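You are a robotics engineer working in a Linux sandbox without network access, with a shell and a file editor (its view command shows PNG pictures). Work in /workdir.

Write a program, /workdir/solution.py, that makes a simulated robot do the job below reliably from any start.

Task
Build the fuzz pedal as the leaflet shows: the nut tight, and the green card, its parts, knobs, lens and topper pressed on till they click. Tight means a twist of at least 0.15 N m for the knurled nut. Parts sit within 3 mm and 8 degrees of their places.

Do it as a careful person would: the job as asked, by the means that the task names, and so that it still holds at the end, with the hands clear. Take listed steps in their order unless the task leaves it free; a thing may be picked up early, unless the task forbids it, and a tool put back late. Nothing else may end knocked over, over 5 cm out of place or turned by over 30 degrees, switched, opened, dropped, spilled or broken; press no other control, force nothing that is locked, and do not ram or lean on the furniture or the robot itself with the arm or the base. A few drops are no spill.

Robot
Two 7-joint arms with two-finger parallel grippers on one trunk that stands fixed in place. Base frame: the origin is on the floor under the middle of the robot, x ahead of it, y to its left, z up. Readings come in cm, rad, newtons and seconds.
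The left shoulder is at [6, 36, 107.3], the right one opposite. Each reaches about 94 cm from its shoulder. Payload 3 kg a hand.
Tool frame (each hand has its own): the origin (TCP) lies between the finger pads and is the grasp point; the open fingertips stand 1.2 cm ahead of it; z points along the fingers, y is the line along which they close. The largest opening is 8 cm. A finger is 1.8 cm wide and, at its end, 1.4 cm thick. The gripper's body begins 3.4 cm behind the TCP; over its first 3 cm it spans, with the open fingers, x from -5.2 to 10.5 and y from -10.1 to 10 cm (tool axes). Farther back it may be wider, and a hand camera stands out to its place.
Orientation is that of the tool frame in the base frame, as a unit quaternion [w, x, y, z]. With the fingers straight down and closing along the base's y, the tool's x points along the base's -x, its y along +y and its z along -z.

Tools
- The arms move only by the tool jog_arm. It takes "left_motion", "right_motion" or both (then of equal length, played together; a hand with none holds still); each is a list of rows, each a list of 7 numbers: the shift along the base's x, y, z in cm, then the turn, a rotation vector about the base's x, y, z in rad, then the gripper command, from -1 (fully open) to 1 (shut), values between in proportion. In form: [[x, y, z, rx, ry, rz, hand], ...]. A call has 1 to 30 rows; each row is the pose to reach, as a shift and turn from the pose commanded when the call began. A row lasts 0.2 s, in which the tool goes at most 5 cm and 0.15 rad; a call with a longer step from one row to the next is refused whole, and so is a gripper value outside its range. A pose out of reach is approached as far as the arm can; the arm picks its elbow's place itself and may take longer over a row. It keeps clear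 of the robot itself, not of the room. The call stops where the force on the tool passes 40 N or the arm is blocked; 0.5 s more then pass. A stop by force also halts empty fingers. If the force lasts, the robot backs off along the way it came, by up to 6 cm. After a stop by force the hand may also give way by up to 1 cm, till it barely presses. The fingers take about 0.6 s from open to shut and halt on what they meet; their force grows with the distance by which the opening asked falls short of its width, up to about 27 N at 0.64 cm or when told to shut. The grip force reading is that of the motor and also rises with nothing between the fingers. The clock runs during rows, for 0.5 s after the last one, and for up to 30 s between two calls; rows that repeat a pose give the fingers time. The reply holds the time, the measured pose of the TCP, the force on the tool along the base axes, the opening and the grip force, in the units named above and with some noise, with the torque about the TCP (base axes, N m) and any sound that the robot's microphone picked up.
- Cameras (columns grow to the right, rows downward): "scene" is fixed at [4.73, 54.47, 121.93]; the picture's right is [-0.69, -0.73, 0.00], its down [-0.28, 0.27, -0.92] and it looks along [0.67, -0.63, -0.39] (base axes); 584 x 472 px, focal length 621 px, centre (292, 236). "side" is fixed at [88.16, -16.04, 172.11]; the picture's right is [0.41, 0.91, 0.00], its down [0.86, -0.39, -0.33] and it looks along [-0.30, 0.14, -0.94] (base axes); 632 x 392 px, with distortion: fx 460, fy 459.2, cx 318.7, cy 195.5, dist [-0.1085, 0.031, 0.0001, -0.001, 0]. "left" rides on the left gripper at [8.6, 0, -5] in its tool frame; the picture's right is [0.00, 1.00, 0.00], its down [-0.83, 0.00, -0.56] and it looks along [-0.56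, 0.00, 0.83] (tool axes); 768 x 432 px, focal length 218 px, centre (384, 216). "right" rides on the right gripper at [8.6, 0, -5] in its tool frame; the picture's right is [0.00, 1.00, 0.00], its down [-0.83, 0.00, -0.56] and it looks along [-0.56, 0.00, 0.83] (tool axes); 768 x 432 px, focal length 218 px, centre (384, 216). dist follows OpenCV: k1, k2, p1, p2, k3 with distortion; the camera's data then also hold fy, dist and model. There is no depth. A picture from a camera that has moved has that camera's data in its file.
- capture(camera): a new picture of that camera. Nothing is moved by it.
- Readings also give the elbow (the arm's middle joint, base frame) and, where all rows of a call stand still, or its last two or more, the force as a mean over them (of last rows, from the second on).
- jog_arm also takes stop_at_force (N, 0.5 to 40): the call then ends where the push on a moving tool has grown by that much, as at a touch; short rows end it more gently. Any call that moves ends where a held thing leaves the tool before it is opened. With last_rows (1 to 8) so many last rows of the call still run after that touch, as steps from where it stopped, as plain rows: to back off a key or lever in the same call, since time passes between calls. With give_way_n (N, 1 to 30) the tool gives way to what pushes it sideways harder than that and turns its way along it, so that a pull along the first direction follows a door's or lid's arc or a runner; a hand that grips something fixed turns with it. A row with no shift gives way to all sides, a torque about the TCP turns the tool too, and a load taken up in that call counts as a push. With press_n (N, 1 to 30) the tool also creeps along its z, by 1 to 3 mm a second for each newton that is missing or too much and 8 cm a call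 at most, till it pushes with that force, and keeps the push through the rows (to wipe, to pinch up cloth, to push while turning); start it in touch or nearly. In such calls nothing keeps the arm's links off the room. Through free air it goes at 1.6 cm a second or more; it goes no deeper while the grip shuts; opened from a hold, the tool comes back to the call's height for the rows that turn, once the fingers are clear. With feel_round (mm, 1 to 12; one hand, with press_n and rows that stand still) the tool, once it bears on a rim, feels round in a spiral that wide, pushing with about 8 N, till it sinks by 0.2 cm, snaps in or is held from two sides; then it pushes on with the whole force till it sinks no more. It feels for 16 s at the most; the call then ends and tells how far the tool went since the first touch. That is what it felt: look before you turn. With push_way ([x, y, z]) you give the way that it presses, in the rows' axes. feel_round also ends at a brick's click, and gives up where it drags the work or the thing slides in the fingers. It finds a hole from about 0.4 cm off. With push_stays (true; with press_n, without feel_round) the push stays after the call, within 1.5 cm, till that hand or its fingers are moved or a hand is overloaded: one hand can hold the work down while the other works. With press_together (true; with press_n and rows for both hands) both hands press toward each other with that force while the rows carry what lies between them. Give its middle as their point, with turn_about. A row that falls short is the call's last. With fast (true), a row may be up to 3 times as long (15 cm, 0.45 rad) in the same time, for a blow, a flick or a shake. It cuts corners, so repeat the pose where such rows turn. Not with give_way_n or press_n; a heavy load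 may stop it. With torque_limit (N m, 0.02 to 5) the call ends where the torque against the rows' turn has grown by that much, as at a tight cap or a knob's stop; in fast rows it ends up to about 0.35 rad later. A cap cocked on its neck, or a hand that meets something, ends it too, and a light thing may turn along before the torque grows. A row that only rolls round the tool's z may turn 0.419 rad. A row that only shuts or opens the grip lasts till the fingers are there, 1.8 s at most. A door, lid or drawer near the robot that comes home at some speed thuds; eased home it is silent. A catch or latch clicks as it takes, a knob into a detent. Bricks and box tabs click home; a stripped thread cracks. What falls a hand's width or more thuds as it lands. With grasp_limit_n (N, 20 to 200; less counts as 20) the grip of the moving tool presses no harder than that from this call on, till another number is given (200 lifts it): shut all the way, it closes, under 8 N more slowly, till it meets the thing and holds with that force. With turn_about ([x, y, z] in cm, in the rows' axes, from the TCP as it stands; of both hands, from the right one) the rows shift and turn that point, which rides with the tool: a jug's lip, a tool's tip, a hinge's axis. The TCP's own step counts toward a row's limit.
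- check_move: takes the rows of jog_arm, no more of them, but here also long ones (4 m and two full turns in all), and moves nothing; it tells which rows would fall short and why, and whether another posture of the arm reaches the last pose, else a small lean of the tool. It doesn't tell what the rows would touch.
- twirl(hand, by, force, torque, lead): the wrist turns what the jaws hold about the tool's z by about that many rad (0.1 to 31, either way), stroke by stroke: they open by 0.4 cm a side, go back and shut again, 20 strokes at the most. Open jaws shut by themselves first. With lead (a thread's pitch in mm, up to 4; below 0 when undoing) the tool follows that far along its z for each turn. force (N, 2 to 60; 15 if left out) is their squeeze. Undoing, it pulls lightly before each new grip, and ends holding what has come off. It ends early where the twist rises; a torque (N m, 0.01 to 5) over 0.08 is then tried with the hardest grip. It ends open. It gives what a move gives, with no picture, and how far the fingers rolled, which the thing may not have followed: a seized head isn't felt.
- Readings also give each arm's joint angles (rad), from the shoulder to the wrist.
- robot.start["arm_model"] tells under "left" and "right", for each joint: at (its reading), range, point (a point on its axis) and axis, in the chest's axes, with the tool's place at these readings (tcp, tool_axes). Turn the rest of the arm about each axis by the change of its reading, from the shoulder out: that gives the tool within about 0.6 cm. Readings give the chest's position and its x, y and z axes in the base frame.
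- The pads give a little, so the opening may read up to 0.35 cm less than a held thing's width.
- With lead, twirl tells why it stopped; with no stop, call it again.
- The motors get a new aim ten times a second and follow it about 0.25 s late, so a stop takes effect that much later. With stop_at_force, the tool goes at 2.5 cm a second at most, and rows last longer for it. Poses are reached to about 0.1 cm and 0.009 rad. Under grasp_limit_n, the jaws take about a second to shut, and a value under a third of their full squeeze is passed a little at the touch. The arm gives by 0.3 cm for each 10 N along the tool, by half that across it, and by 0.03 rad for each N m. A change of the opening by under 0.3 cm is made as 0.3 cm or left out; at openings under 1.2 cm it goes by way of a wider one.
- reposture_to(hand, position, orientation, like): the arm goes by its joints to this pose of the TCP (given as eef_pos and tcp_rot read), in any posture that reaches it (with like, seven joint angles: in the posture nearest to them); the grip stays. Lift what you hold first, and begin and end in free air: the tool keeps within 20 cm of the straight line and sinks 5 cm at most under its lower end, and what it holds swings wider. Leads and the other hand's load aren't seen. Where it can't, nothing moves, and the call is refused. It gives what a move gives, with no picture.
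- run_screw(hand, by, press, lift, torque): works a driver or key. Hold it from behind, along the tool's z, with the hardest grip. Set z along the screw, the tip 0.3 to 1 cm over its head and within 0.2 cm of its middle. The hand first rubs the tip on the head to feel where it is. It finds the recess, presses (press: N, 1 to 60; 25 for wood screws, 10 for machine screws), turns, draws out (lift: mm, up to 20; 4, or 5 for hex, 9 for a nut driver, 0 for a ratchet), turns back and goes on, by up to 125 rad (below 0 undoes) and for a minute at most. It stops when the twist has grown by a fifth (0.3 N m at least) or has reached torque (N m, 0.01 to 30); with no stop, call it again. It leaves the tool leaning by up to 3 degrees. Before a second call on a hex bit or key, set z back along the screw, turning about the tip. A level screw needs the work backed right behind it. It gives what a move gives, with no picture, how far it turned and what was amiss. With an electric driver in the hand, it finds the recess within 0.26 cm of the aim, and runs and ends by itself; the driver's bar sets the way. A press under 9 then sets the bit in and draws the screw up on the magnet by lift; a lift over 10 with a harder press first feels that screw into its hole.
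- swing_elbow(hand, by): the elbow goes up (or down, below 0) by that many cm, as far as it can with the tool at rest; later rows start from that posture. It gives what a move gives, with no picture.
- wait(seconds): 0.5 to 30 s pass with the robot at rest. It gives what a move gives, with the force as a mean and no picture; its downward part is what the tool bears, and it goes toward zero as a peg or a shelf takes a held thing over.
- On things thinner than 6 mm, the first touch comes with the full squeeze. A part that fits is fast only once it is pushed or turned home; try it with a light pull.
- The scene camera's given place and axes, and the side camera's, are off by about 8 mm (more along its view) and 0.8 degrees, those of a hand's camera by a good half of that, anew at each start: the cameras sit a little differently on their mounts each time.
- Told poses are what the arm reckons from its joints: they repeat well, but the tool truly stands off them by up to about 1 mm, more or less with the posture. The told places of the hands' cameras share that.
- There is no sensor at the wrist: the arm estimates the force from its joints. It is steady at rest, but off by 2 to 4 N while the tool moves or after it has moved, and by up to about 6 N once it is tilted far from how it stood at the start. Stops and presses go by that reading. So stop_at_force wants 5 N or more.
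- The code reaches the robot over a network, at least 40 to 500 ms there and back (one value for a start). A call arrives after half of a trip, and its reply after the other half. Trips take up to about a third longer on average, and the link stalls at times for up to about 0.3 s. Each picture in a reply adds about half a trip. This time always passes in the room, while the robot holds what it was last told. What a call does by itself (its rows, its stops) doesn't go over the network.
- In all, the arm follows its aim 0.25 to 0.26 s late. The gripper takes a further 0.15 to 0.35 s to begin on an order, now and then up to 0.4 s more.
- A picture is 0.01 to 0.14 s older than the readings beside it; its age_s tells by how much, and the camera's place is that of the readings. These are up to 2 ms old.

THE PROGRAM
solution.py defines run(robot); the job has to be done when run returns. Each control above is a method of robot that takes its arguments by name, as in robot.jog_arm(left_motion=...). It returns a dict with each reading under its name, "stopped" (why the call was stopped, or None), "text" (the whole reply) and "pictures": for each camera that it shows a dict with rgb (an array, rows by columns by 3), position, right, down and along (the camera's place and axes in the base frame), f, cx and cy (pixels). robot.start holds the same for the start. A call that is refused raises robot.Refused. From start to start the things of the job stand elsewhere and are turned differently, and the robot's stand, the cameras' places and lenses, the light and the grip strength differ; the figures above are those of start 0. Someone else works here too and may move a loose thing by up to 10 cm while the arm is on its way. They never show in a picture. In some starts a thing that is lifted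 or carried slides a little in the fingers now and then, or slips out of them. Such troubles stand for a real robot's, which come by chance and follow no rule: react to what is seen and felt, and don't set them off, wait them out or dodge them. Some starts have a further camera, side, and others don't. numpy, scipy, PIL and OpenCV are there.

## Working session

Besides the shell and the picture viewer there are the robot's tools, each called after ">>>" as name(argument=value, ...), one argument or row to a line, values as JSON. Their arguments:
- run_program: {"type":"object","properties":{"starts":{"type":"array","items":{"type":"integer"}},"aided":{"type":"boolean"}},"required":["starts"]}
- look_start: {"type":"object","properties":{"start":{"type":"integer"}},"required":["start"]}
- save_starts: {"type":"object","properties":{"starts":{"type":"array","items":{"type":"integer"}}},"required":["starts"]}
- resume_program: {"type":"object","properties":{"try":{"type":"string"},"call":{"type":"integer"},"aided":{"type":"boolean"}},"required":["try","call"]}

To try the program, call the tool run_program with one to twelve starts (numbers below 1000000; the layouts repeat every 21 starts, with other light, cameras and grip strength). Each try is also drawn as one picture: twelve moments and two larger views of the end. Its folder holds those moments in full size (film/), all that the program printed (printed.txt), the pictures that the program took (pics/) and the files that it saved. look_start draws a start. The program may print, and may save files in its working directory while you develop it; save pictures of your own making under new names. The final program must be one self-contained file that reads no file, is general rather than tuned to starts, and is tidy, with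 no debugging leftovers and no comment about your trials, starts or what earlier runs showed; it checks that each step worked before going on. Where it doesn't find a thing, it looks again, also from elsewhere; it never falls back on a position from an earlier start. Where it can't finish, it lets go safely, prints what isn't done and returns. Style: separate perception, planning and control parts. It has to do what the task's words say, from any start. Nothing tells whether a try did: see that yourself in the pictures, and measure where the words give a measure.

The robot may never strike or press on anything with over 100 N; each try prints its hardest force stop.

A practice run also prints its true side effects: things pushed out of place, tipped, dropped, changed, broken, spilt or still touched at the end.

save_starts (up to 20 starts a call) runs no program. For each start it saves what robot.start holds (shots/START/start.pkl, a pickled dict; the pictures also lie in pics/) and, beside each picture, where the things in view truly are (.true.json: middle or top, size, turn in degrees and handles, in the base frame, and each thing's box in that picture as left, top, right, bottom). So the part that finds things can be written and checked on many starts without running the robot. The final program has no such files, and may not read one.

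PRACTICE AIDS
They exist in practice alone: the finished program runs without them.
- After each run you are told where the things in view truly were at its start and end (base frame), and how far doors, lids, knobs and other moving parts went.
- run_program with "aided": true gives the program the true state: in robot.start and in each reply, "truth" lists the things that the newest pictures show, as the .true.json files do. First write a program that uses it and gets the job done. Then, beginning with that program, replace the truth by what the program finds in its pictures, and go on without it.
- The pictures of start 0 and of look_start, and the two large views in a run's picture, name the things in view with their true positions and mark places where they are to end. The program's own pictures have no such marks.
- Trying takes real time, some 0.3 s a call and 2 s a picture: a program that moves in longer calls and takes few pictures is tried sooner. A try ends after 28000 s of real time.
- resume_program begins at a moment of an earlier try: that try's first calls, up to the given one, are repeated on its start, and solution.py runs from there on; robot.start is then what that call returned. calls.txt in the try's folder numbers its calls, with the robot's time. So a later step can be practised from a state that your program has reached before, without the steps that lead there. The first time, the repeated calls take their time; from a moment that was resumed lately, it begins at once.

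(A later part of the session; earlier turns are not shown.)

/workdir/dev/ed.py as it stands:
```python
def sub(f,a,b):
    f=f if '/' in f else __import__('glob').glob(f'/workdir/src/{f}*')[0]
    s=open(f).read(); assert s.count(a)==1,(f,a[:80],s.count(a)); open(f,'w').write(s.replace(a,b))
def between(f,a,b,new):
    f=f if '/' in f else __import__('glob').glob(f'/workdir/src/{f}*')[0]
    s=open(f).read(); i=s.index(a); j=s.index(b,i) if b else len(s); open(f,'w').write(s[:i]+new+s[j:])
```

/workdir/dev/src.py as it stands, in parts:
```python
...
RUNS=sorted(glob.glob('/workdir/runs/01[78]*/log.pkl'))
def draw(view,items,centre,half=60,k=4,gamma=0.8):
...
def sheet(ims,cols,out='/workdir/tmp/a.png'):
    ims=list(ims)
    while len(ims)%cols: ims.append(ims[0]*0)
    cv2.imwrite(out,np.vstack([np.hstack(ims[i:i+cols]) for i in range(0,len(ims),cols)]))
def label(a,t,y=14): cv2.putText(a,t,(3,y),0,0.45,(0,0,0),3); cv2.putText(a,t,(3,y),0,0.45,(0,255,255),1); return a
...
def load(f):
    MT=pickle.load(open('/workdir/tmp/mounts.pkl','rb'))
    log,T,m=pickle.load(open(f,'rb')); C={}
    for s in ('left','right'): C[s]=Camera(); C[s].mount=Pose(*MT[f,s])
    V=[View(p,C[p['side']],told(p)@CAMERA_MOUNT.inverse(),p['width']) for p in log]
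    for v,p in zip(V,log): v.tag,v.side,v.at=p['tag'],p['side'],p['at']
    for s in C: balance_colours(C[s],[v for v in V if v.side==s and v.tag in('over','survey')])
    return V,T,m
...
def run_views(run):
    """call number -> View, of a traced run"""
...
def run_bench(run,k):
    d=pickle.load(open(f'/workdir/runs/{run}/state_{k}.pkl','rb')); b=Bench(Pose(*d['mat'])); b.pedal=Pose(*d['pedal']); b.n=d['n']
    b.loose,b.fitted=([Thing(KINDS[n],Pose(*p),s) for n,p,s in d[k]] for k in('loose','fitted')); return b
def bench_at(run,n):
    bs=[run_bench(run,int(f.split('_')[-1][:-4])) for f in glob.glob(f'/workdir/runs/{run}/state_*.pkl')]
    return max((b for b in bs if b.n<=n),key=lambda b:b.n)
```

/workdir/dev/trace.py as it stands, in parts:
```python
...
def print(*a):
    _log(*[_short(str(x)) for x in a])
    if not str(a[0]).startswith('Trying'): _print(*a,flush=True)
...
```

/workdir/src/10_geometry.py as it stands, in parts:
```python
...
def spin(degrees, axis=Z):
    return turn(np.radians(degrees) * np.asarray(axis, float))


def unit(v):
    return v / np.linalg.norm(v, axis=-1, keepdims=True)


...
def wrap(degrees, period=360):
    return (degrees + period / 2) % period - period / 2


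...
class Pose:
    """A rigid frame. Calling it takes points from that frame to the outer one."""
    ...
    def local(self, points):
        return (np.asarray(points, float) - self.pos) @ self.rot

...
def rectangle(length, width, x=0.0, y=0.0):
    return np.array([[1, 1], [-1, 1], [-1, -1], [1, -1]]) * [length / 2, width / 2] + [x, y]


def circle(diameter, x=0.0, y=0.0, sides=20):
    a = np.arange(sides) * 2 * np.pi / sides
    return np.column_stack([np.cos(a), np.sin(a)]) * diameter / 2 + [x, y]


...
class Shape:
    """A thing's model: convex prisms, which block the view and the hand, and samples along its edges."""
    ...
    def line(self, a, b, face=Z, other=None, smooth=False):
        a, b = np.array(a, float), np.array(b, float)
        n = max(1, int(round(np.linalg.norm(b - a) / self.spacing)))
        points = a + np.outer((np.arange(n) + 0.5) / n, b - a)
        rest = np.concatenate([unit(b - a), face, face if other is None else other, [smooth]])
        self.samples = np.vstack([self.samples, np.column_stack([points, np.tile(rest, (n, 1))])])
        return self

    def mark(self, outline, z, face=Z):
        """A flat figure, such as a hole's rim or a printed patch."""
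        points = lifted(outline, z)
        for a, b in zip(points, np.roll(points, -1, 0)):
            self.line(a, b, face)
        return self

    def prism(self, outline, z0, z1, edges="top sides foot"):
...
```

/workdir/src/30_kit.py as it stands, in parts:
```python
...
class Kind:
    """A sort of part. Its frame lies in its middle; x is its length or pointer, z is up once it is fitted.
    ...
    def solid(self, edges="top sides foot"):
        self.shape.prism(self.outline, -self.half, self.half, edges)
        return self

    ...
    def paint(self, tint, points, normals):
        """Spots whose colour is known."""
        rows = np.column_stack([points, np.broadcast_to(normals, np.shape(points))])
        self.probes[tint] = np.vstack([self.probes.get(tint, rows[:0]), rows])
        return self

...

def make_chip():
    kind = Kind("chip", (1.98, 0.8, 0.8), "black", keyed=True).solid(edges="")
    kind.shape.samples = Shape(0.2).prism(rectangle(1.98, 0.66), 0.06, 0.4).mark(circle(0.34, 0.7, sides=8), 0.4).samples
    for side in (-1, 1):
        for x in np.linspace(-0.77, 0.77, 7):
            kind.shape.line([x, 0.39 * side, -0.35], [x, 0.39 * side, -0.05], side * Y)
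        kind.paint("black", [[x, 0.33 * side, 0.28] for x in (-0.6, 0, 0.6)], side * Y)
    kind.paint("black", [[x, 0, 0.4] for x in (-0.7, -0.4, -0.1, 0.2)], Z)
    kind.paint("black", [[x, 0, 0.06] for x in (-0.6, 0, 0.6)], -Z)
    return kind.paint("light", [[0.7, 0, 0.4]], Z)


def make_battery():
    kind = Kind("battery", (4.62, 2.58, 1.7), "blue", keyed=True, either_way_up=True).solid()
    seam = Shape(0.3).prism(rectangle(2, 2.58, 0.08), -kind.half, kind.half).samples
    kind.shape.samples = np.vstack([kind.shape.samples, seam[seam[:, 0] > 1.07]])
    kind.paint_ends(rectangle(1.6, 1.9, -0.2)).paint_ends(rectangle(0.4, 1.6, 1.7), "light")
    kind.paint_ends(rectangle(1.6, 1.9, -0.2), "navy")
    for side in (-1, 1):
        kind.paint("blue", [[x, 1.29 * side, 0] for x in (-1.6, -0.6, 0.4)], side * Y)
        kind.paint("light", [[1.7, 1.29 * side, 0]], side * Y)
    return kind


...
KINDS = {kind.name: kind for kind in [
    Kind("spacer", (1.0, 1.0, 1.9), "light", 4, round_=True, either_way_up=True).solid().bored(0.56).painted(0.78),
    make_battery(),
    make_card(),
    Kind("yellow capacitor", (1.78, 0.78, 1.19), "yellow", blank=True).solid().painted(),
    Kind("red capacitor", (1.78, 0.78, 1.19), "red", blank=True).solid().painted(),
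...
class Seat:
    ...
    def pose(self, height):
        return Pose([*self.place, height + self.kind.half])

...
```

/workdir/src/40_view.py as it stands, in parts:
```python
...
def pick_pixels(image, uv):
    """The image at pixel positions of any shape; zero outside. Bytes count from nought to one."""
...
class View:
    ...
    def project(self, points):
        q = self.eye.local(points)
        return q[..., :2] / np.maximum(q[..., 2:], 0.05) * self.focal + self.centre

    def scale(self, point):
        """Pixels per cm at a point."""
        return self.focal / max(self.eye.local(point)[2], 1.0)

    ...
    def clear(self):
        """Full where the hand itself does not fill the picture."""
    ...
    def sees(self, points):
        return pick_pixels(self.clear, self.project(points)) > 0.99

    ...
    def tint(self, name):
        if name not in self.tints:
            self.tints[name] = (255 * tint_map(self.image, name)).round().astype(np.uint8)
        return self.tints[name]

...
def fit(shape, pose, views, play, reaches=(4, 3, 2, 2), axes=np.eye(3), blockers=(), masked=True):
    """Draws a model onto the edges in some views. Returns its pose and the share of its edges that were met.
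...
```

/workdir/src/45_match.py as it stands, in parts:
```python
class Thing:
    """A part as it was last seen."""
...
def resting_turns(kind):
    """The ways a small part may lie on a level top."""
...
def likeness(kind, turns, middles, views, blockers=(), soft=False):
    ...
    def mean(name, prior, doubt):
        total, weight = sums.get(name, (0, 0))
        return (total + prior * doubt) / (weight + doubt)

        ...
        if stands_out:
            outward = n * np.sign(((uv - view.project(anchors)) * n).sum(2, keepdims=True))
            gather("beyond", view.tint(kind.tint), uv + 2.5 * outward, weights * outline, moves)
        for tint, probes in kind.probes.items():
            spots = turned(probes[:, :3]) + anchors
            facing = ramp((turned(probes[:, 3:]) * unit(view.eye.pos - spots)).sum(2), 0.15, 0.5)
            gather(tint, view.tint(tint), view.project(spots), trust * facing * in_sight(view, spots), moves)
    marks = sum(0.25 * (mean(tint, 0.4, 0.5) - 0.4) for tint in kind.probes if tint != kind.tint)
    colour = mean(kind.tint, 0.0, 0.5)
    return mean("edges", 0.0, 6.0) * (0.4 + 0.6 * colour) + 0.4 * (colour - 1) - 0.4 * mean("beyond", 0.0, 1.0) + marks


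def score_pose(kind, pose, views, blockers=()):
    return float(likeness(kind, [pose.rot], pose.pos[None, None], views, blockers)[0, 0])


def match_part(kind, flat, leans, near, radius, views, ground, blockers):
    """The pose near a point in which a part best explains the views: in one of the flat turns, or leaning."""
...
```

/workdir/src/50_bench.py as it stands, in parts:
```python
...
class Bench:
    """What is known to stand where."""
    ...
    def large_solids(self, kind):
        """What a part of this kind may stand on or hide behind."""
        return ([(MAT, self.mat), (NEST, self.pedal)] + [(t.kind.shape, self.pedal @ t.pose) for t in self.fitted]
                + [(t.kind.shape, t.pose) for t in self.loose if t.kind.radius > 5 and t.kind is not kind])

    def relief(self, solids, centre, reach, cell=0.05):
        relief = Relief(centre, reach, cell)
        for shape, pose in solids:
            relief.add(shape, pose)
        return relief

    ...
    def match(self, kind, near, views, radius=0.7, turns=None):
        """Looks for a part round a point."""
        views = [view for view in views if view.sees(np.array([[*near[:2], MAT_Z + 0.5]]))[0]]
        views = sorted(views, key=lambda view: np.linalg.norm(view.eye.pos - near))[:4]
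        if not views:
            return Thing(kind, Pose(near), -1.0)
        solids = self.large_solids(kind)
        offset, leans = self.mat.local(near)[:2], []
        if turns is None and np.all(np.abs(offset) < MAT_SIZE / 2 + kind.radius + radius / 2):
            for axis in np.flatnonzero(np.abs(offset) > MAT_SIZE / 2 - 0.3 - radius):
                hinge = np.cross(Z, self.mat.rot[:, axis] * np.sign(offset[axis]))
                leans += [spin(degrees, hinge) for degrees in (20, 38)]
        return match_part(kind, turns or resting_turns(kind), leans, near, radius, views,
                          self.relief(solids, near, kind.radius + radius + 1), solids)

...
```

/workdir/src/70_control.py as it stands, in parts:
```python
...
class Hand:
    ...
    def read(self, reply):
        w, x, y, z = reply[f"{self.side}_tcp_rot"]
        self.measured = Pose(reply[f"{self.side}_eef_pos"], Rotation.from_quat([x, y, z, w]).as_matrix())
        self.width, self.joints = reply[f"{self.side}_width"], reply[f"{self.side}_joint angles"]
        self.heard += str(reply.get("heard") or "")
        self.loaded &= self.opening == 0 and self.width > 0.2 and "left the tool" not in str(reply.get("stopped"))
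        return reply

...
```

View /workdir/tmp/a.png

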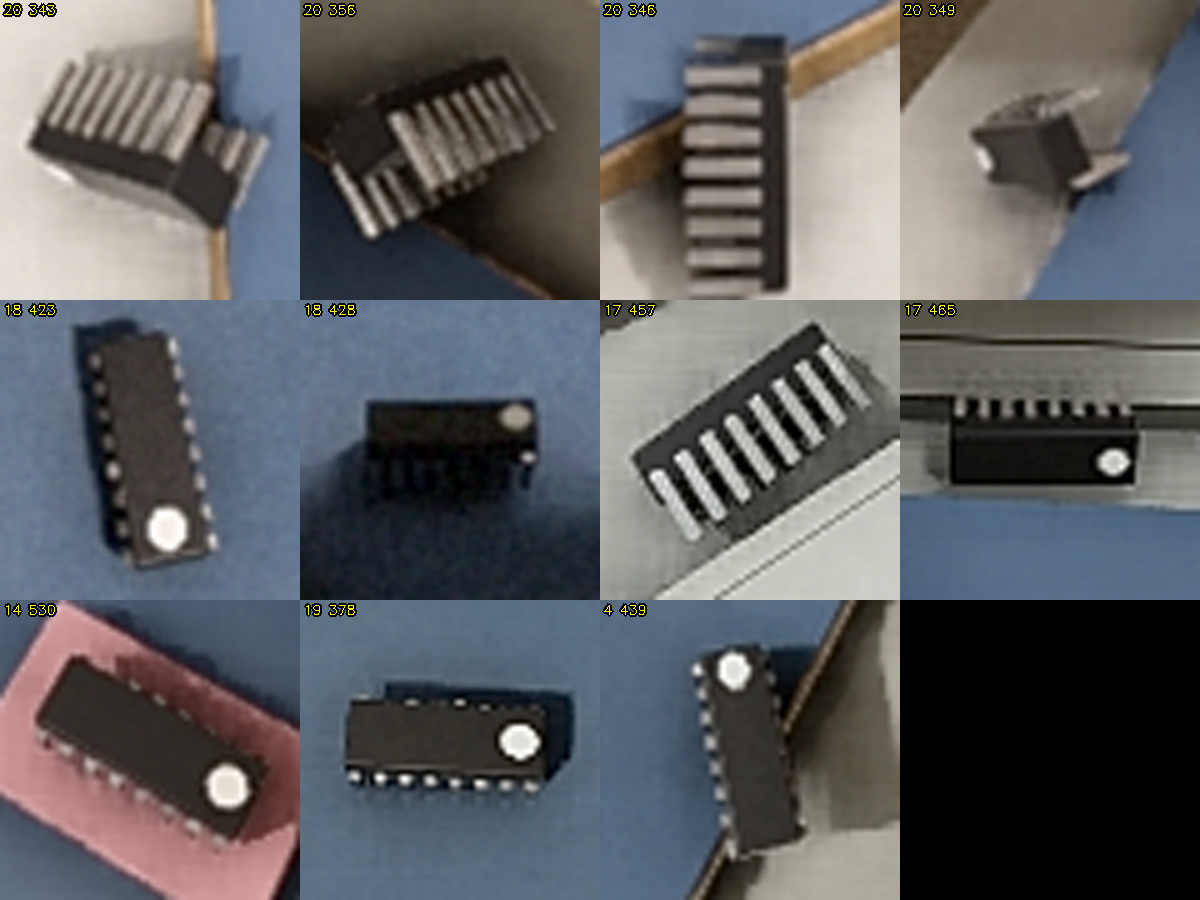

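```bash
cd /workdir; cat > tmp/v.py <<'E'
exec(open('/workdir/dev/src.py').read())
ims=[]
def face(v,pose,a,b,off,ppc=130):
    A,Bv=np.meshgrid(np.arange(-1.3*ppc,1.3*ppc)/ppc,np.arange(-.8*ppc,.8*ppc)/ppc)
    P=pose(A[...,None]*a+Bv[...,None]*b+off); im=cv2.remap(v.raw,*v.project(P).astype(np.float32).transpose(2,0,1),cv2.INTER_CUBIC)[...,::-1].copy()
    for x in np.arange(-1.2,1.21,.2):
        for y in np.arange(-.6,.61,.2): cv2.circle(im,(int((x+1.3)*ppc),int((y+.8)*ppc)),2 if abs(x)+abs(y)<.01 else 1,(255,0,255),-1)
    return im
k=KINDS['chip']
for run,ns in (('027_start17',(457,465)),('027_start19',(378,)),('027_start18',(423,)),('027_start20',(343,346,349,356))):
    V=run_views(run); B=bench_at(run,ns[0]); c=np.array([t['centre'] for t in V[ns[0]].truth if t['name']=='chip'][0]); vs=[V[n] for n in ns]
    solids=B.large_solids(k); hinge=np.cross(Z,-X)
    th=match_part(k,resting_turns(k),[spin(a,hinge) for a in (38,52)] if '20' in run else [],c,.3,vs,B.relief(solids,c,3),solids)
    print(run,th.score,th.pose.pos-c,th.pose.rot[2],[t for t in V[ns[0]].truth if t['name']=='chip'])
    for v in vs:
        e=unit(th.pose.local(v.eye.pos))
        ims.append(label(face(v,th.pose,X,Y,.4*Z) if e[2]>abs(e[1]) else face(v,th.pose,X,-Z,.4*Y*np.sign(e[1])),f'{run[9:]} {v.n} {e.round(1)}'))
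sheet(ims,4)
E
python3 tmp/v.py
```

```text
027_start17 0.23200135190874333 [-0.019  0.042  0.027] [ 0.  1. -0.] [{'name': 'chip', 'centre': [76.7, -15.9, 75.4], 'size': [0.8, 2.0, 0.8], 'yaw': 7.0, 'tilt': 90, 'foot_top_z': [75.0, 75.8]}]
027_start19 0.2849200519364309 [0.114 0.097 0.001] [0. 0. 1.] [{'name': 'chip', 'centre': [56.1, -30.3, 76.4], 'size': [0.8, 2.0, 0.8], 'yaw': -94.0, 'tilt': 0, 'foot_top_z': [76.0, 76.8]}]
027_start18 0.34138180484462916 [-0.093 -0.062  0.   ] [-0. -0.  1.] [{'name': 'chip', 'centre': [58.9, -36.4, 76.4], 'size': [0.8, 2.0, 0.8], 'yaw': 101.0, 'tilt': 0, 'foot_top_z': [76.0, 76.8]}]
027_start20 -0.0702982960016183 [-0.144 -0.117  0.411] [ 0. -1. -0.] [{'name': 'chip', 'centre': [58.1, -18.7, 76.0], 'size': [0.8, 2.0, 0.8], 'yaw': 151.0, 'tilt': 90, 'foot_top_z': [75.0, 77.0]}]
```

View /workdir/tmp/a.png

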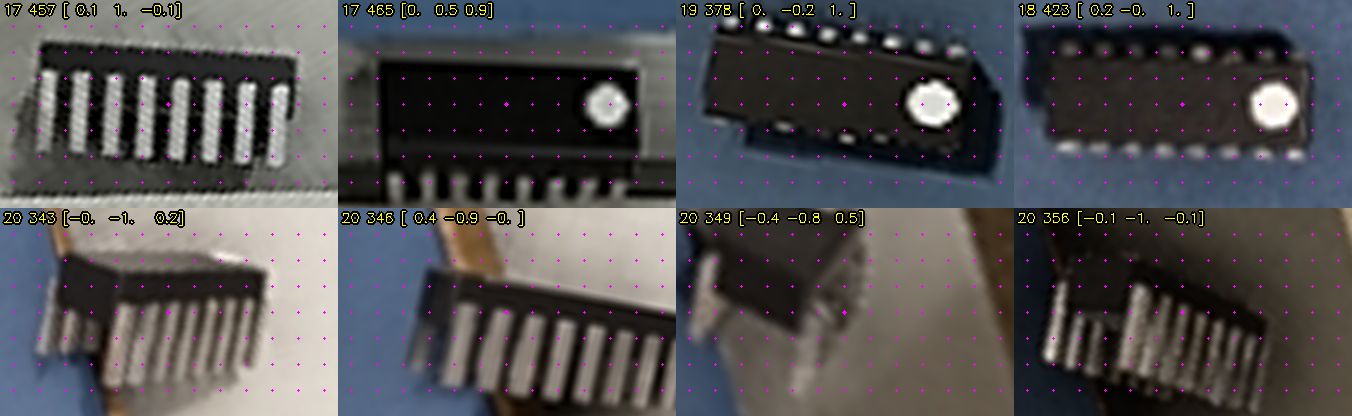

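```bash
cd /workdir; cat > dev/cases.py <<'E'
# cases(name): per run, the close views of a part while it lay where it first lay: (tag, views, survey views, truth, bench)
import os
def cases(name,runs=None):
    out=[]
    for d in sorted(glob.glob('/workdir/runs/0[2-9]*_start*/views.pkl')):
        run=d.split('/')[-2]; vs=pickle.load(open(d,'rb'))
        if len(vs[0])<5 or not os.path.exists(d[:-9]+'state_0.pkl') or runs and not any(r in run for r in runs): continue
        V=run_views(run); n0=run_bench(run,0).n; T=[]
        for v in vs:
            if v[0]<=n0: T+=[t for t in v[4] or [] if name in t['name'] and not any(np.linalg.norm(np.subtract(t['centre'],u['centre']))<.3 for u in T)]
        for t in T:
            c=np.array(t['centre']); near=[v[0] for v in vs if v[0]>n0 and np.linalg.norm(np.array(v[3][0])-c)<13 and any(name in u['name'] and np.linalg.norm(u['centre']-c)<.15 and abs(u['tilt']-t['tilt'])<5 for u in v[4] or [])]
            near=[n for n in near if V[n].sees(c[None])[0] and np.linalg.norm(V[n].eye.pos-c)<15.5]
            if near: out.append((run,[V[n] for n in near],[V[n] for n in V.list if n<=n0][2:],t,bench_at(run,near[0])))
    return out
def old_cases(name):
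    out=[]
    for f in RUNS:
        V,T,m=load(f); B=Bench(Pose(m)); a,b,p,q,L=pickle.load(open(f[:-8]+'/bench.pkl','rb')) if os.path.exists(f[:-8]+'/bench.pkl') else (m,np.eye(3),m,np.eye(3),[])
        B=Bench(Pose(a,b)); B.pedal=Pose(p,q); B.loose=[Thing(KINDS[n],Pose(x,r),s) for n,x,r,s in L]
        for i,v in enumerate(V):
            if v.tag.startswith('nadir') and name in v.tag:
                _,n,x,y=v.tag.split(':'); t=min([t for t in T if t['name']==n],key=lambda t:abs(t['centre'][0]-float(x))+abs(t['centre'][1]-float(y)))
                out.append((f.split('/')[-2],[u for u in V[i:i+2] if u.tag.endswith(v.tag[5:])],[u for u in V if u.tag=='survey'],t,B))
    return out
E
cat > tmp/v.py <<'E'
exec(open('/workdir/dev/src.py').read()); exec(open('/workdir/dev/cases.py').read())
def face(v,pose,a,b,off,ppc=130):
    A,Bv=np.meshgrid(np.arange(-1.3*ppc,1.3*ppc)/ppc,np.arange(-.8*ppc,.8*ppc)/ppc)
    P=pose(A[...,None]*a+Bv[...,None]*b+off); im=cv2.remap(v.raw,*v.project(P).astype(np.float32).transpose(2,0,1),cv2.INTER_CUBIC)[...,::-1].copy()
    im=(255*(im/255)**.7).astype(np.uint8)
    for x in np.arange(-1.2,1.21,.2):
        for y in np.arange(-.6,.61,.2): cv2.circle(im,(int((x+1.3)*ppc),int((y+.8)*ppc)),2 if abs(x)+abs(y)<.01 else 1,(255,0,255),-1)
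    return im
C=cases('chip')+old_cases('chip'); print([(c[0][-7:],len(c[1]),c[3]['tilt']) for c in C])
tops,sides,ends=[],[],[]
for run,vs,S,t,B in C:
    if t['tilt']>2: continue
    pose=Pose(t['centre'],spin(t['yaw']+90))
    for v in vs:
        e=unit(pose.local(v.eye.pos)); s=v.scale(pose.pos)
        tops.append((e[2]*s,run,v,pose)); sides.append((abs(e[1])*s,run,v,pose)); ends.append((abs(e[0])*s,run,v,pose))
ims=[]
for L,f in ((tops,lambda v,p,e:face(v,p,X,Y,.4*Z)),(sides,lambda v,p,e:face(v,p,X,-Z,.36*Y*np.sign(e[1]))),(ends,lambda v,p,e:face(v,p,Y,-Z,.98*X*np.sign(e[0])))):
    for _,run,v,p in sorted(L,key=lambda x:-x[0])[:4]: e=unit(p.local(v.eye.pos)); ims.append(label(f(v,p,e),f'{run} {e.round(1)}'))
sheet(ims,4)
E
python3 tmp/v.py
```

```text
[('start14', 9, 0), ('start16', 3, 0), ('start17', 3, 90), ('start18', 3, 0), ('start19', 4, 0), ('start20', 9, 90), ('_start4', 6, 0), ('start10', 2, 0), ('_start8', 2, 0), ('start42', 2, 0), ('start43', 2, 0), ('start44', 2, 0), ('start47', 2, 0), ('start48', 2, 0), ('start51', 2, 0), ('start54', 2, 0), ('start55', 2, 0), ('start56', 2, 0), ('start57', 2, 90), ('start58', 2, 0), ('start59', 2, 90)]
```

View /workdir/tmp/a.png

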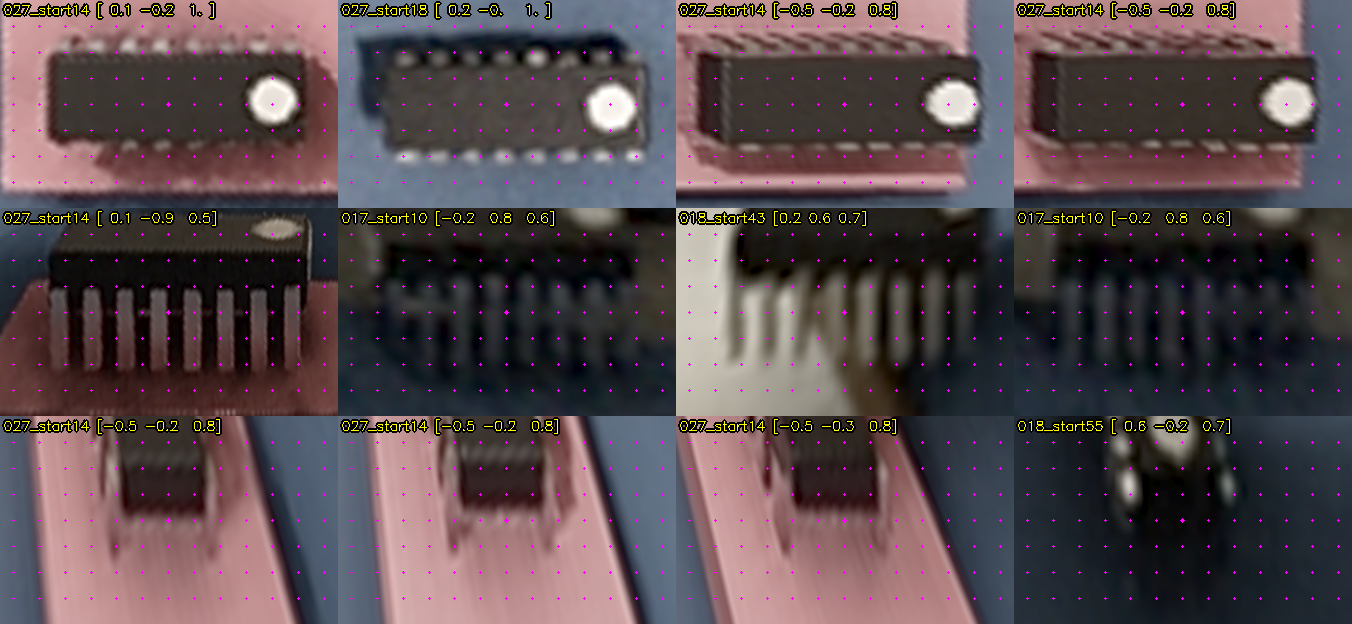

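```bash
cd /workdir; cat > dev/t_cases.py <<'E'
exec(open('/workdir/dev/src.py').read()); exec(open('/workdir/dev/cases.py').read())
if os.environ.get('X'): exec(open(os.environ['X']).read())
NAME={'spacer':'spacer','battery':'battery','chip':'chip','washer':'washer','nut':'nut','knob':'knob','lens':'lens','capacitor':None}
rng=np.random.default_rng(0); ims=[]
for name in sys.argv[1].split(','):
    R=[]; t0=time.time()
    for run,vs,S,t,B in cases(name)+old_cases(name):
        c=np.array(t['centre']); v=vs[0]
        k=KINDS[name if name!='capacitor' else 'red capacitor' if pick_pixels(v.tint('red'),v.project(c))>pick_pixels(v.tint('yellow'),v.project(c)) else 'yellow capacitor']
        row=[]
        for views in (S,vs[:1],vs[:2]):
            th=B.match(k,c+[*rng.uniform(-.3,.3,2),0],views,.8)
            ey=abs(wrap(th.pose.yaw-t['yaw']-90,360 if k.keyed else 180)) if t['tilt']<3 and not k.round else 0
            et=abs(th.pose.tilt-t['tilt']); et=min(et,abs(180-th.pose.tilt-t['tilt'])) if k.blank or k.either_way_up else et
            row.append((th.score,np.linalg.norm(th.pose.pos-c),ey,et))
        R.append(row); r=np.array(row)
        if r[0,0]<.2 or r[0,1]>.4 or r[1:,0].min()<.25 or r[1:,1].max()>.22 or r[1:,2].max()>5 or r[1:,3].max()>10:
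            print(' ',name,run,B.mat.local(c).round(1),f't{t["tilt"]}',' | '.join('s%.2f d%.2f y%.0f t%.0f'%tuple(x) for x in r))
            ims+=[label(draw(u,[(k.shape,th.pose)],c,int(u.scale(c)*k.radius*1.3)+2,100/(int(u.scale(c)*k.radius*1.3)+2)),run) for u in (vs*2)[:2]]
        for u in S+vs:
            u.tints.clear(); [u.__dict__.pop(a,0) for a in('image','edges','soft_edges','speckle','clear')]
    R=np.array(R); print(name,len(R),'score min/10/50',*np.percentile(R[:,:,0],[0,10,50],axis=0).T.round(2),'d90',np.percentile(R[:,:,1],90,axis=0).round(2),'yaw90',np.percentile(R[:,:,2],90,axis=0).round(1),f'{(time.time()-t0)/len(R)/3:.2f}s',flush=True)
if ims: sheet([cv2.resize(a,(200,200)) for a in ims[:24]],6)
E
python3 dev/t_cases.py chip
```

```text
  chip 027_start16 [9.6 0.6 0.4] t0 s0.14 d0.06 y1 t0 | s-0.05 d0.62 y165 t180 | s-0.01 d0.34 y21 t0
  chip 027_start17 [ 12.5 -14.   -0.6] t90 s0.30 d0.07 y0 t0 | s0.19 d0.30 y0 t0 | s0.40 d0.07 y0 t0
  chip 027_start19 [ -3.2 -23.2   0.4] t0 s0.40 d0.07 y1 t0 | s0.30 d0.14 y7 t0 | s0.65 d0.05 y1 t0
  chip 027_start20 [-11.1 -11.8  -0. ] t90 s0.06 d0.11 y0 t51 | s0.19 d0.34 y0 t54 | s0.11 d0.37 y0 t52
  chip 017_start10 [ 10.3 -17.1   0.4] t0 s0.22 d0.08 y1 t0 | s0.01 d0.33 y9 t0 | s0.09 d0.20 y2 t0
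  chip 017_start8 [ -5.2 -28.8   0.4] t0 s0.52 d0.10 y0 t0 | s0.22 d0.07 y6 t0 | s0.34 d0.09 y0 t0
  chip 018_start54 [-10.2  -9.9   0.4] t0 s0.26 d0.04 y1 t0 | s0.11 d0.08 y2 t0 | s0.34 d0.09 y4 t0
  chip 018_start57 [ 13.3 -17.   -0.6] t90 s0.47 d0.13 y0 t0 | s-0.01 d0.13 y0 t0 | s0.36 d0.12 y0 t0
  chip 018_start59 [ 12.4 -14.   -0.6] t90 s0.12 d0.01 y0 t0 | s0.48 d0.01 y0 t0 | s0.48 d0.02 y0 t0
chip 21 score min/10/50 [0.06 0.14 0.32] [-0.05  0.01  0.32] [-0.01  0.11  0.43] d90 [0.13 0.33 0.2 ] yaw90 [1.3 7.  3.5] 0.39s
```

```bash
cd /workdir; cat dev/ed.py; python3 - <<'E'
exec(open('/workdir/dev/ed.py').read())
between('30','def make_chip():','def make_battery():','''def make_chip():
    kind = Kind("chip", (1.98, 0.8, 0.82), "black", keyed=True).solid(edges="")
    body = Shape(0.15).prism(rectangle(1.97, 0.65), 0.0, 0.4, "top sides").mark(circle(0.37, 0.73, sides=8), 0.43)
    for side in (-1, 1):
        body.line([0.985 * side, -0.3, 0], [0.985 * side, 0.3, 0], side * X, -Z)
        for x in np.linspace(-0.95, 0.95, 16):  # the edges of the pins
            body.line([x, 0.39 * side, -0.2], [x, 0.39 * side, 0.0], side * Y)
        kind.paint("black", [[x, 0.33 * side, 0.31] for x in (-0.6, 0, 0.6)], side * Y)
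        kind.paint("black", [[0.98 * side, y, 0.2] for y in (-0.12, 0.12)], side * X)
    kind.shape.samples = body.samples
    kind.paint("black", [[x, y, 0.4] for x in (-0.75, -0.25, 0.25) for y in (-0.13, 0.13)], Z)
    kind.paint("black", [[x, 0, 0.0] for x in (-0.6, 0, 0.6)], -Z)
    return kind.paint("light", [[0.73, 0, 0.43]], Z)


''')
sub('50','(20, 38)]','(20, 36, 52)]')
E
sed -n '/^def make_battery/,+2p' src/30_kit.py; python3 dev/t_cases.py chip
```

```text
def sub(f,a,b):
    f=f if '/' in f else __import__('glob').glob(f'/workdir/src/{f}*')[0]
    s=open(f).read(); assert s.count(a)==1,(f,a[:80],s.count(a)); open(f,'w').write(s.replace(a,b))
def between(f,a,b,new):
    f=f if '/' in f else __import__('glob').glob(f'/workdir/src/{f}*')[0]
    s=open(f).read(); i=s.index(a); j=s.index(b,i) if b else len(s); open(f,'w').write(s[:i]+new+s[j:])
def make_battery():
    kind = Kind("battery", (4.62, 2.58, 1.7), "blue", keyed=True, either_way_up=True).solid()
    seam = Shape(0.3).prism(rectangle(2, 2.58, 0.08), -kind.half, kind.half).samples
  chip 027_start16 [9.6 0.6 0.4] t0 s0.19 d0.05 y0 t0 | s0.02 d0.59 y164 t180 | s0.09 d0.13 y0 t0
  chip 027_start17 [ 12.5 -14.   -0.6] t90 s0.25 d0.07 y0 t0 | s0.58 d0.44 y0 t0 | s0.66 d0.09 y0 t0
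  chip 027_start20 [-11.1 -11.8  -0. ] t90 s0.13 d0.11 y0 t44 | s0.17 d0.30 y0 t49 | s0.12 d0.19 y0 t49
  chip 017_start10 [ 10.3 -17.1   0.4] t0 s0.18 d0.07 y1 t0 | s-0.04 d0.16 y22 t0 | s0.06 d0.25 y7 t0
  chip 017_start8 [ -5.2 -28.8   0.4] t0 s0.49 d0.10 y0 t0 | s0.43 d0.13 y12 t0 | s0.38 d0.09 y1 t0
  chip 018_start47 [ 6.1 -8.6  1. ] t0 s0.15 d0.07 y1 t0 | s0.30 d0.08 y1 t0 | s0.36 d0.08 y1 t0
  chip 018_start48 [10.   0.2  0.4] t0 s0.32 d0.06 y0 t0 | s0.30 d0.82 y89 t0 | s0.37 d0.04 y0 t0
  chip 018_start54 [-10.2  -9.9   0.4] t0 s0.38 d0.05 y1 t0 | s0.11 d0.31 y21 t0 | s0.36 d0.06 y0 t0
  chip 018_start58 [9.6 0.6 0.4] t0 s0.35 d0.10 y0 t0 | s0.25 d0.05 y5 t0 | s0.30 d0.10 y9 t0
  chip 018_start59 [ 12.4 -14.   -0.6] t90 s0.06 d0.03 y0 t0 | s0.40 d0.05 y0 t0 | s0.47 d0.03 y0 t0
chip 21 score min/10/50 [0.06 0.15 0.35] [-0.04  0.11  0.42] [0.06 0.12 0.44] d90 [0.14 0.44 0.18] yaw90 [ 0.7 21.9  1.1] 0.42s
```

View /workdir/tmp/a.png

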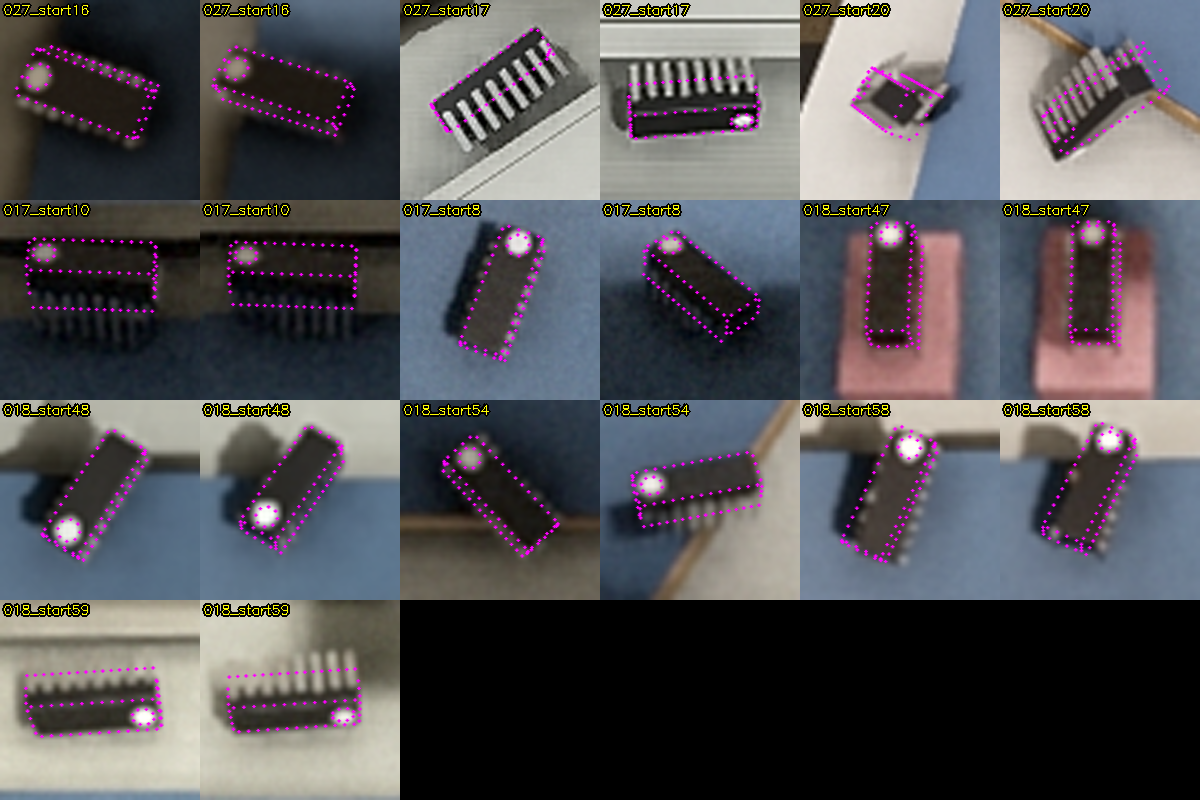

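```bash
cd /workdir; cat > tmp/v.py <<'E'
exec(open('/workdir/dev/src.py').read()); exec(open('/workdir/dev/cases.py').read())
src=open('/workdir/src/45_match.py').read().replace('    colour = mean(kind.tint, 0.0, 0.5)\n','    colour = mean(kind.tint, 0.0, 0.5)\n    global PARTS; PARTS=[float(np.ravel(x)[0]) for x in (mean("edges",0,6),colour,mean("beyond",0,1),marks)]\n'); exec(src)
k=KINDS['chip']
for run,vs,S,t,B in cases('chip')+old_cases('chip'):
    if t['tilt']>2: continue
    c=np.array(t['centre']); pose=Pose(c,spin(t['yaw']+90)); sol=B.large_solids(k); out=run
    pose,_=fit(k.shape,pose,vs,(.1,.1,.03,0,0,.5),(2,2),blockers=sol)
    for views in (sorted([v for v in S if v.sees(c[None])[0]],key=lambda v:np.linalg.norm(v.eye.pos-c))[:4],vs[:1],vs[:2]):
        s=score_pose(k,pose,views,sol); out+=f' | {s:.2f} '+' '.join(f'{x:.2f}' for x in PARTS)
    print(out)
E
python3 tmp/v.py
```

```text
027_start14 | 0.38 0.56 0.71 0.25 0.12 | 0.65 0.61 0.93 0.00 0.10 | 0.70 0.62 0.95 0.00 0.12
027_start16 | 0.06 0.25 0.85 0.57 0.12 | -0.01 0.45 0.68 0.87 0.10 | 0.10 0.42 0.73 0.67 0.12
027_start18 | 0.09 0.26 0.49 0.04 0.13 | 0.37 0.31 0.95 0.00 0.10 | 0.48 0.38 0.97 0.00 0.12
027_start19 | 0.49 0.54 0.75 0.00 0.13 | 0.45 0.45 0.88 0.06 0.10 | 0.71 0.66 0.93 0.03 0.12
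027_start4 | 0.26 0.37 0.96 0.52 0.12 | 0.39 0.51 0.94 0.44 0.10 | 0.34 0.50 0.93 0.56 0.12
017_start10 | 0.02 0.22 0.91 0.66 0.12 | -0.12 0.19 0.93 0.91 0.09 | 0.03 0.31 0.96 0.90 0.11
017_start8 | 0.36 0.33 0.86 0.02 0.12 | 0.24 0.31 0.92 0.30 0.10 | 0.35 0.33 0.97 0.19 0.12
018_start42 | 0.05 0.08 0.82 0.07 0.09 | 0.07 0.05 0.84 0.03 0.10 | 0.01 0.05 0.68 0.02 0.11
018_start43 | 0.43 0.53 0.71 0.02 0.12 | 0.77 0.75 0.92 0.01 0.10 | 0.82 0.74 0.96 0.01 0.12
018_start44 | 0.21 0.31 0.86 0.30 0.09 | 0.40 0.53 0.92 0.43 0.10 | 0.33 0.46 0.89 0.44 0.12
018_start47 | 0.16 0.39 0.58 0.21 0.12 | 0.28 0.58 0.53 0.08 0.09 | 0.35 0.61 0.58 0.12 0.11
018_start48 | 0.27 0.38 0.92 0.46 0.12 | 0.25 0.38 0.90 0.37 0.09 | 0.36 0.44 0.89 0.29 0.11
018_start51 | 0.26 0.43 0.82 0.42 0.12 | 0.30 0.39 0.90 0.26 0.09 | 0.42 0.43 0.93 0.19 0.11
018_start54 | 0.39 0.51 0.97 0.56 0.13 | 0.13 0.30 0.89 0.49 0.09 | 0.36 0.38 0.95 0.25 0.11
018_start55 | 0.39 0.49 0.72 0.10 0.13 | 0.49 0.55 0.92 0.24 0.10 | 0.65 0.65 0.96 0.22 0.12
018_start56 | 0.46 0.50 0.87 0.20 0.12 | 0.56 0.55 0.90 0.01 0.09 | 0.61 0.60 0.88 0.01 0.11
018_start58 | 0.25 0.29 0.94 0.34 0.12 | 0.08 0.23 0.90 0.45 0.09 | 0.20 0.29 0.92 0.38 0.11
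```

```bash
cd /workdir; cat > tmp/v.py <<'E'
exec(open('/workdir/dev/src.py').read()); exec(open('/workdir/dev/cases.py').read())
import matplotlib; 
E
python3 -c "import matplotlib; print(matplotlib.__version__)"; cat > tmp/v.py <<'E'
exec(open('/workdir/dev/src.py').read()); exec(open('/workdir/dev/cases.py').read())
ims=[]
for name in ('chip','knob'):
  k=KINDS[name]; IN,OUT=[],[]
  for run,vs,S,t,B in cases(name)+old_cases(name):
    if t['tilt']>2: continue
    c=np.array(t['centre']); pose=Pose(c,spin(t['yaw']+90)); sol=B.large_solids(k)
    pose,_=fit(k.shape,pose,vs[:3],(.1,.1,.03,0,0,.5),(2,2),blockers=sol)
    for u in vs[:3]:
        pr=k.probes['black']; P=pose(pr[:,:3]); ok=((pr[:,3:]@pose.rot.T*unit(u.eye.pos-P)).sum(1)>.4)&u.sees(P)
        IN.append(pick_pixels(u.image,u.project(P[ok])))
        hull=cv2.convexHull(u.project(pose(k.skin)).astype(np.float32))[:,0]; m=hull.mean(0); ring=np.vstack([np.linspace(a,b,3)[:2] for a,b in zip(hull,np.roll(hull,1,0))]); ring=ring+unit(ring-m)*4
        OUT.append(pick_pixels(u.image,ring[pick_pixels(u.clear,ring)>.99]))
    for u in S+vs: u.tints.clear(); [u.__dict__.pop(a,0) for a in('image','edges','soft_edges','speckle','clear')]
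  a=np.full((500,650,3),255,np.uint8)
  for x in np.arange(-.6,.7,.1): cv2.line(a,(int(325+500*x),0),(int(325+500*x),500),(200,200,200) if abs(x)>.01 else (0,0,0))
  for y in np.arange(0,.8,.1): cv2.line(a,(0,int(499-700*y)),(650,int(499-700*y)),(200,200,200))
  for L,col in ((OUT,(255,120,0)),(IN,(0,0,255))):
    for r,g,b in np.vstack(L): top=max(r,g,b); cv2.circle(a,(int(325+500*(b-r)/(top+.06)),int(499-700*top)),1,col,-1)
  ims.append(label(a,name+' x=(b-r)/scale, y=top, grid .1'))
sheet(ims,2)
E
python3 tmp/v.py
```

```text
Traceback (most recent call last):
  File "<string>", line 1, in <module>
    import matplotlib; print(matplotlib.__version__)
    ^^^^^^^^^^^^^^^^^
ModuleNotFoundError: No module named 'matplotlib'
```

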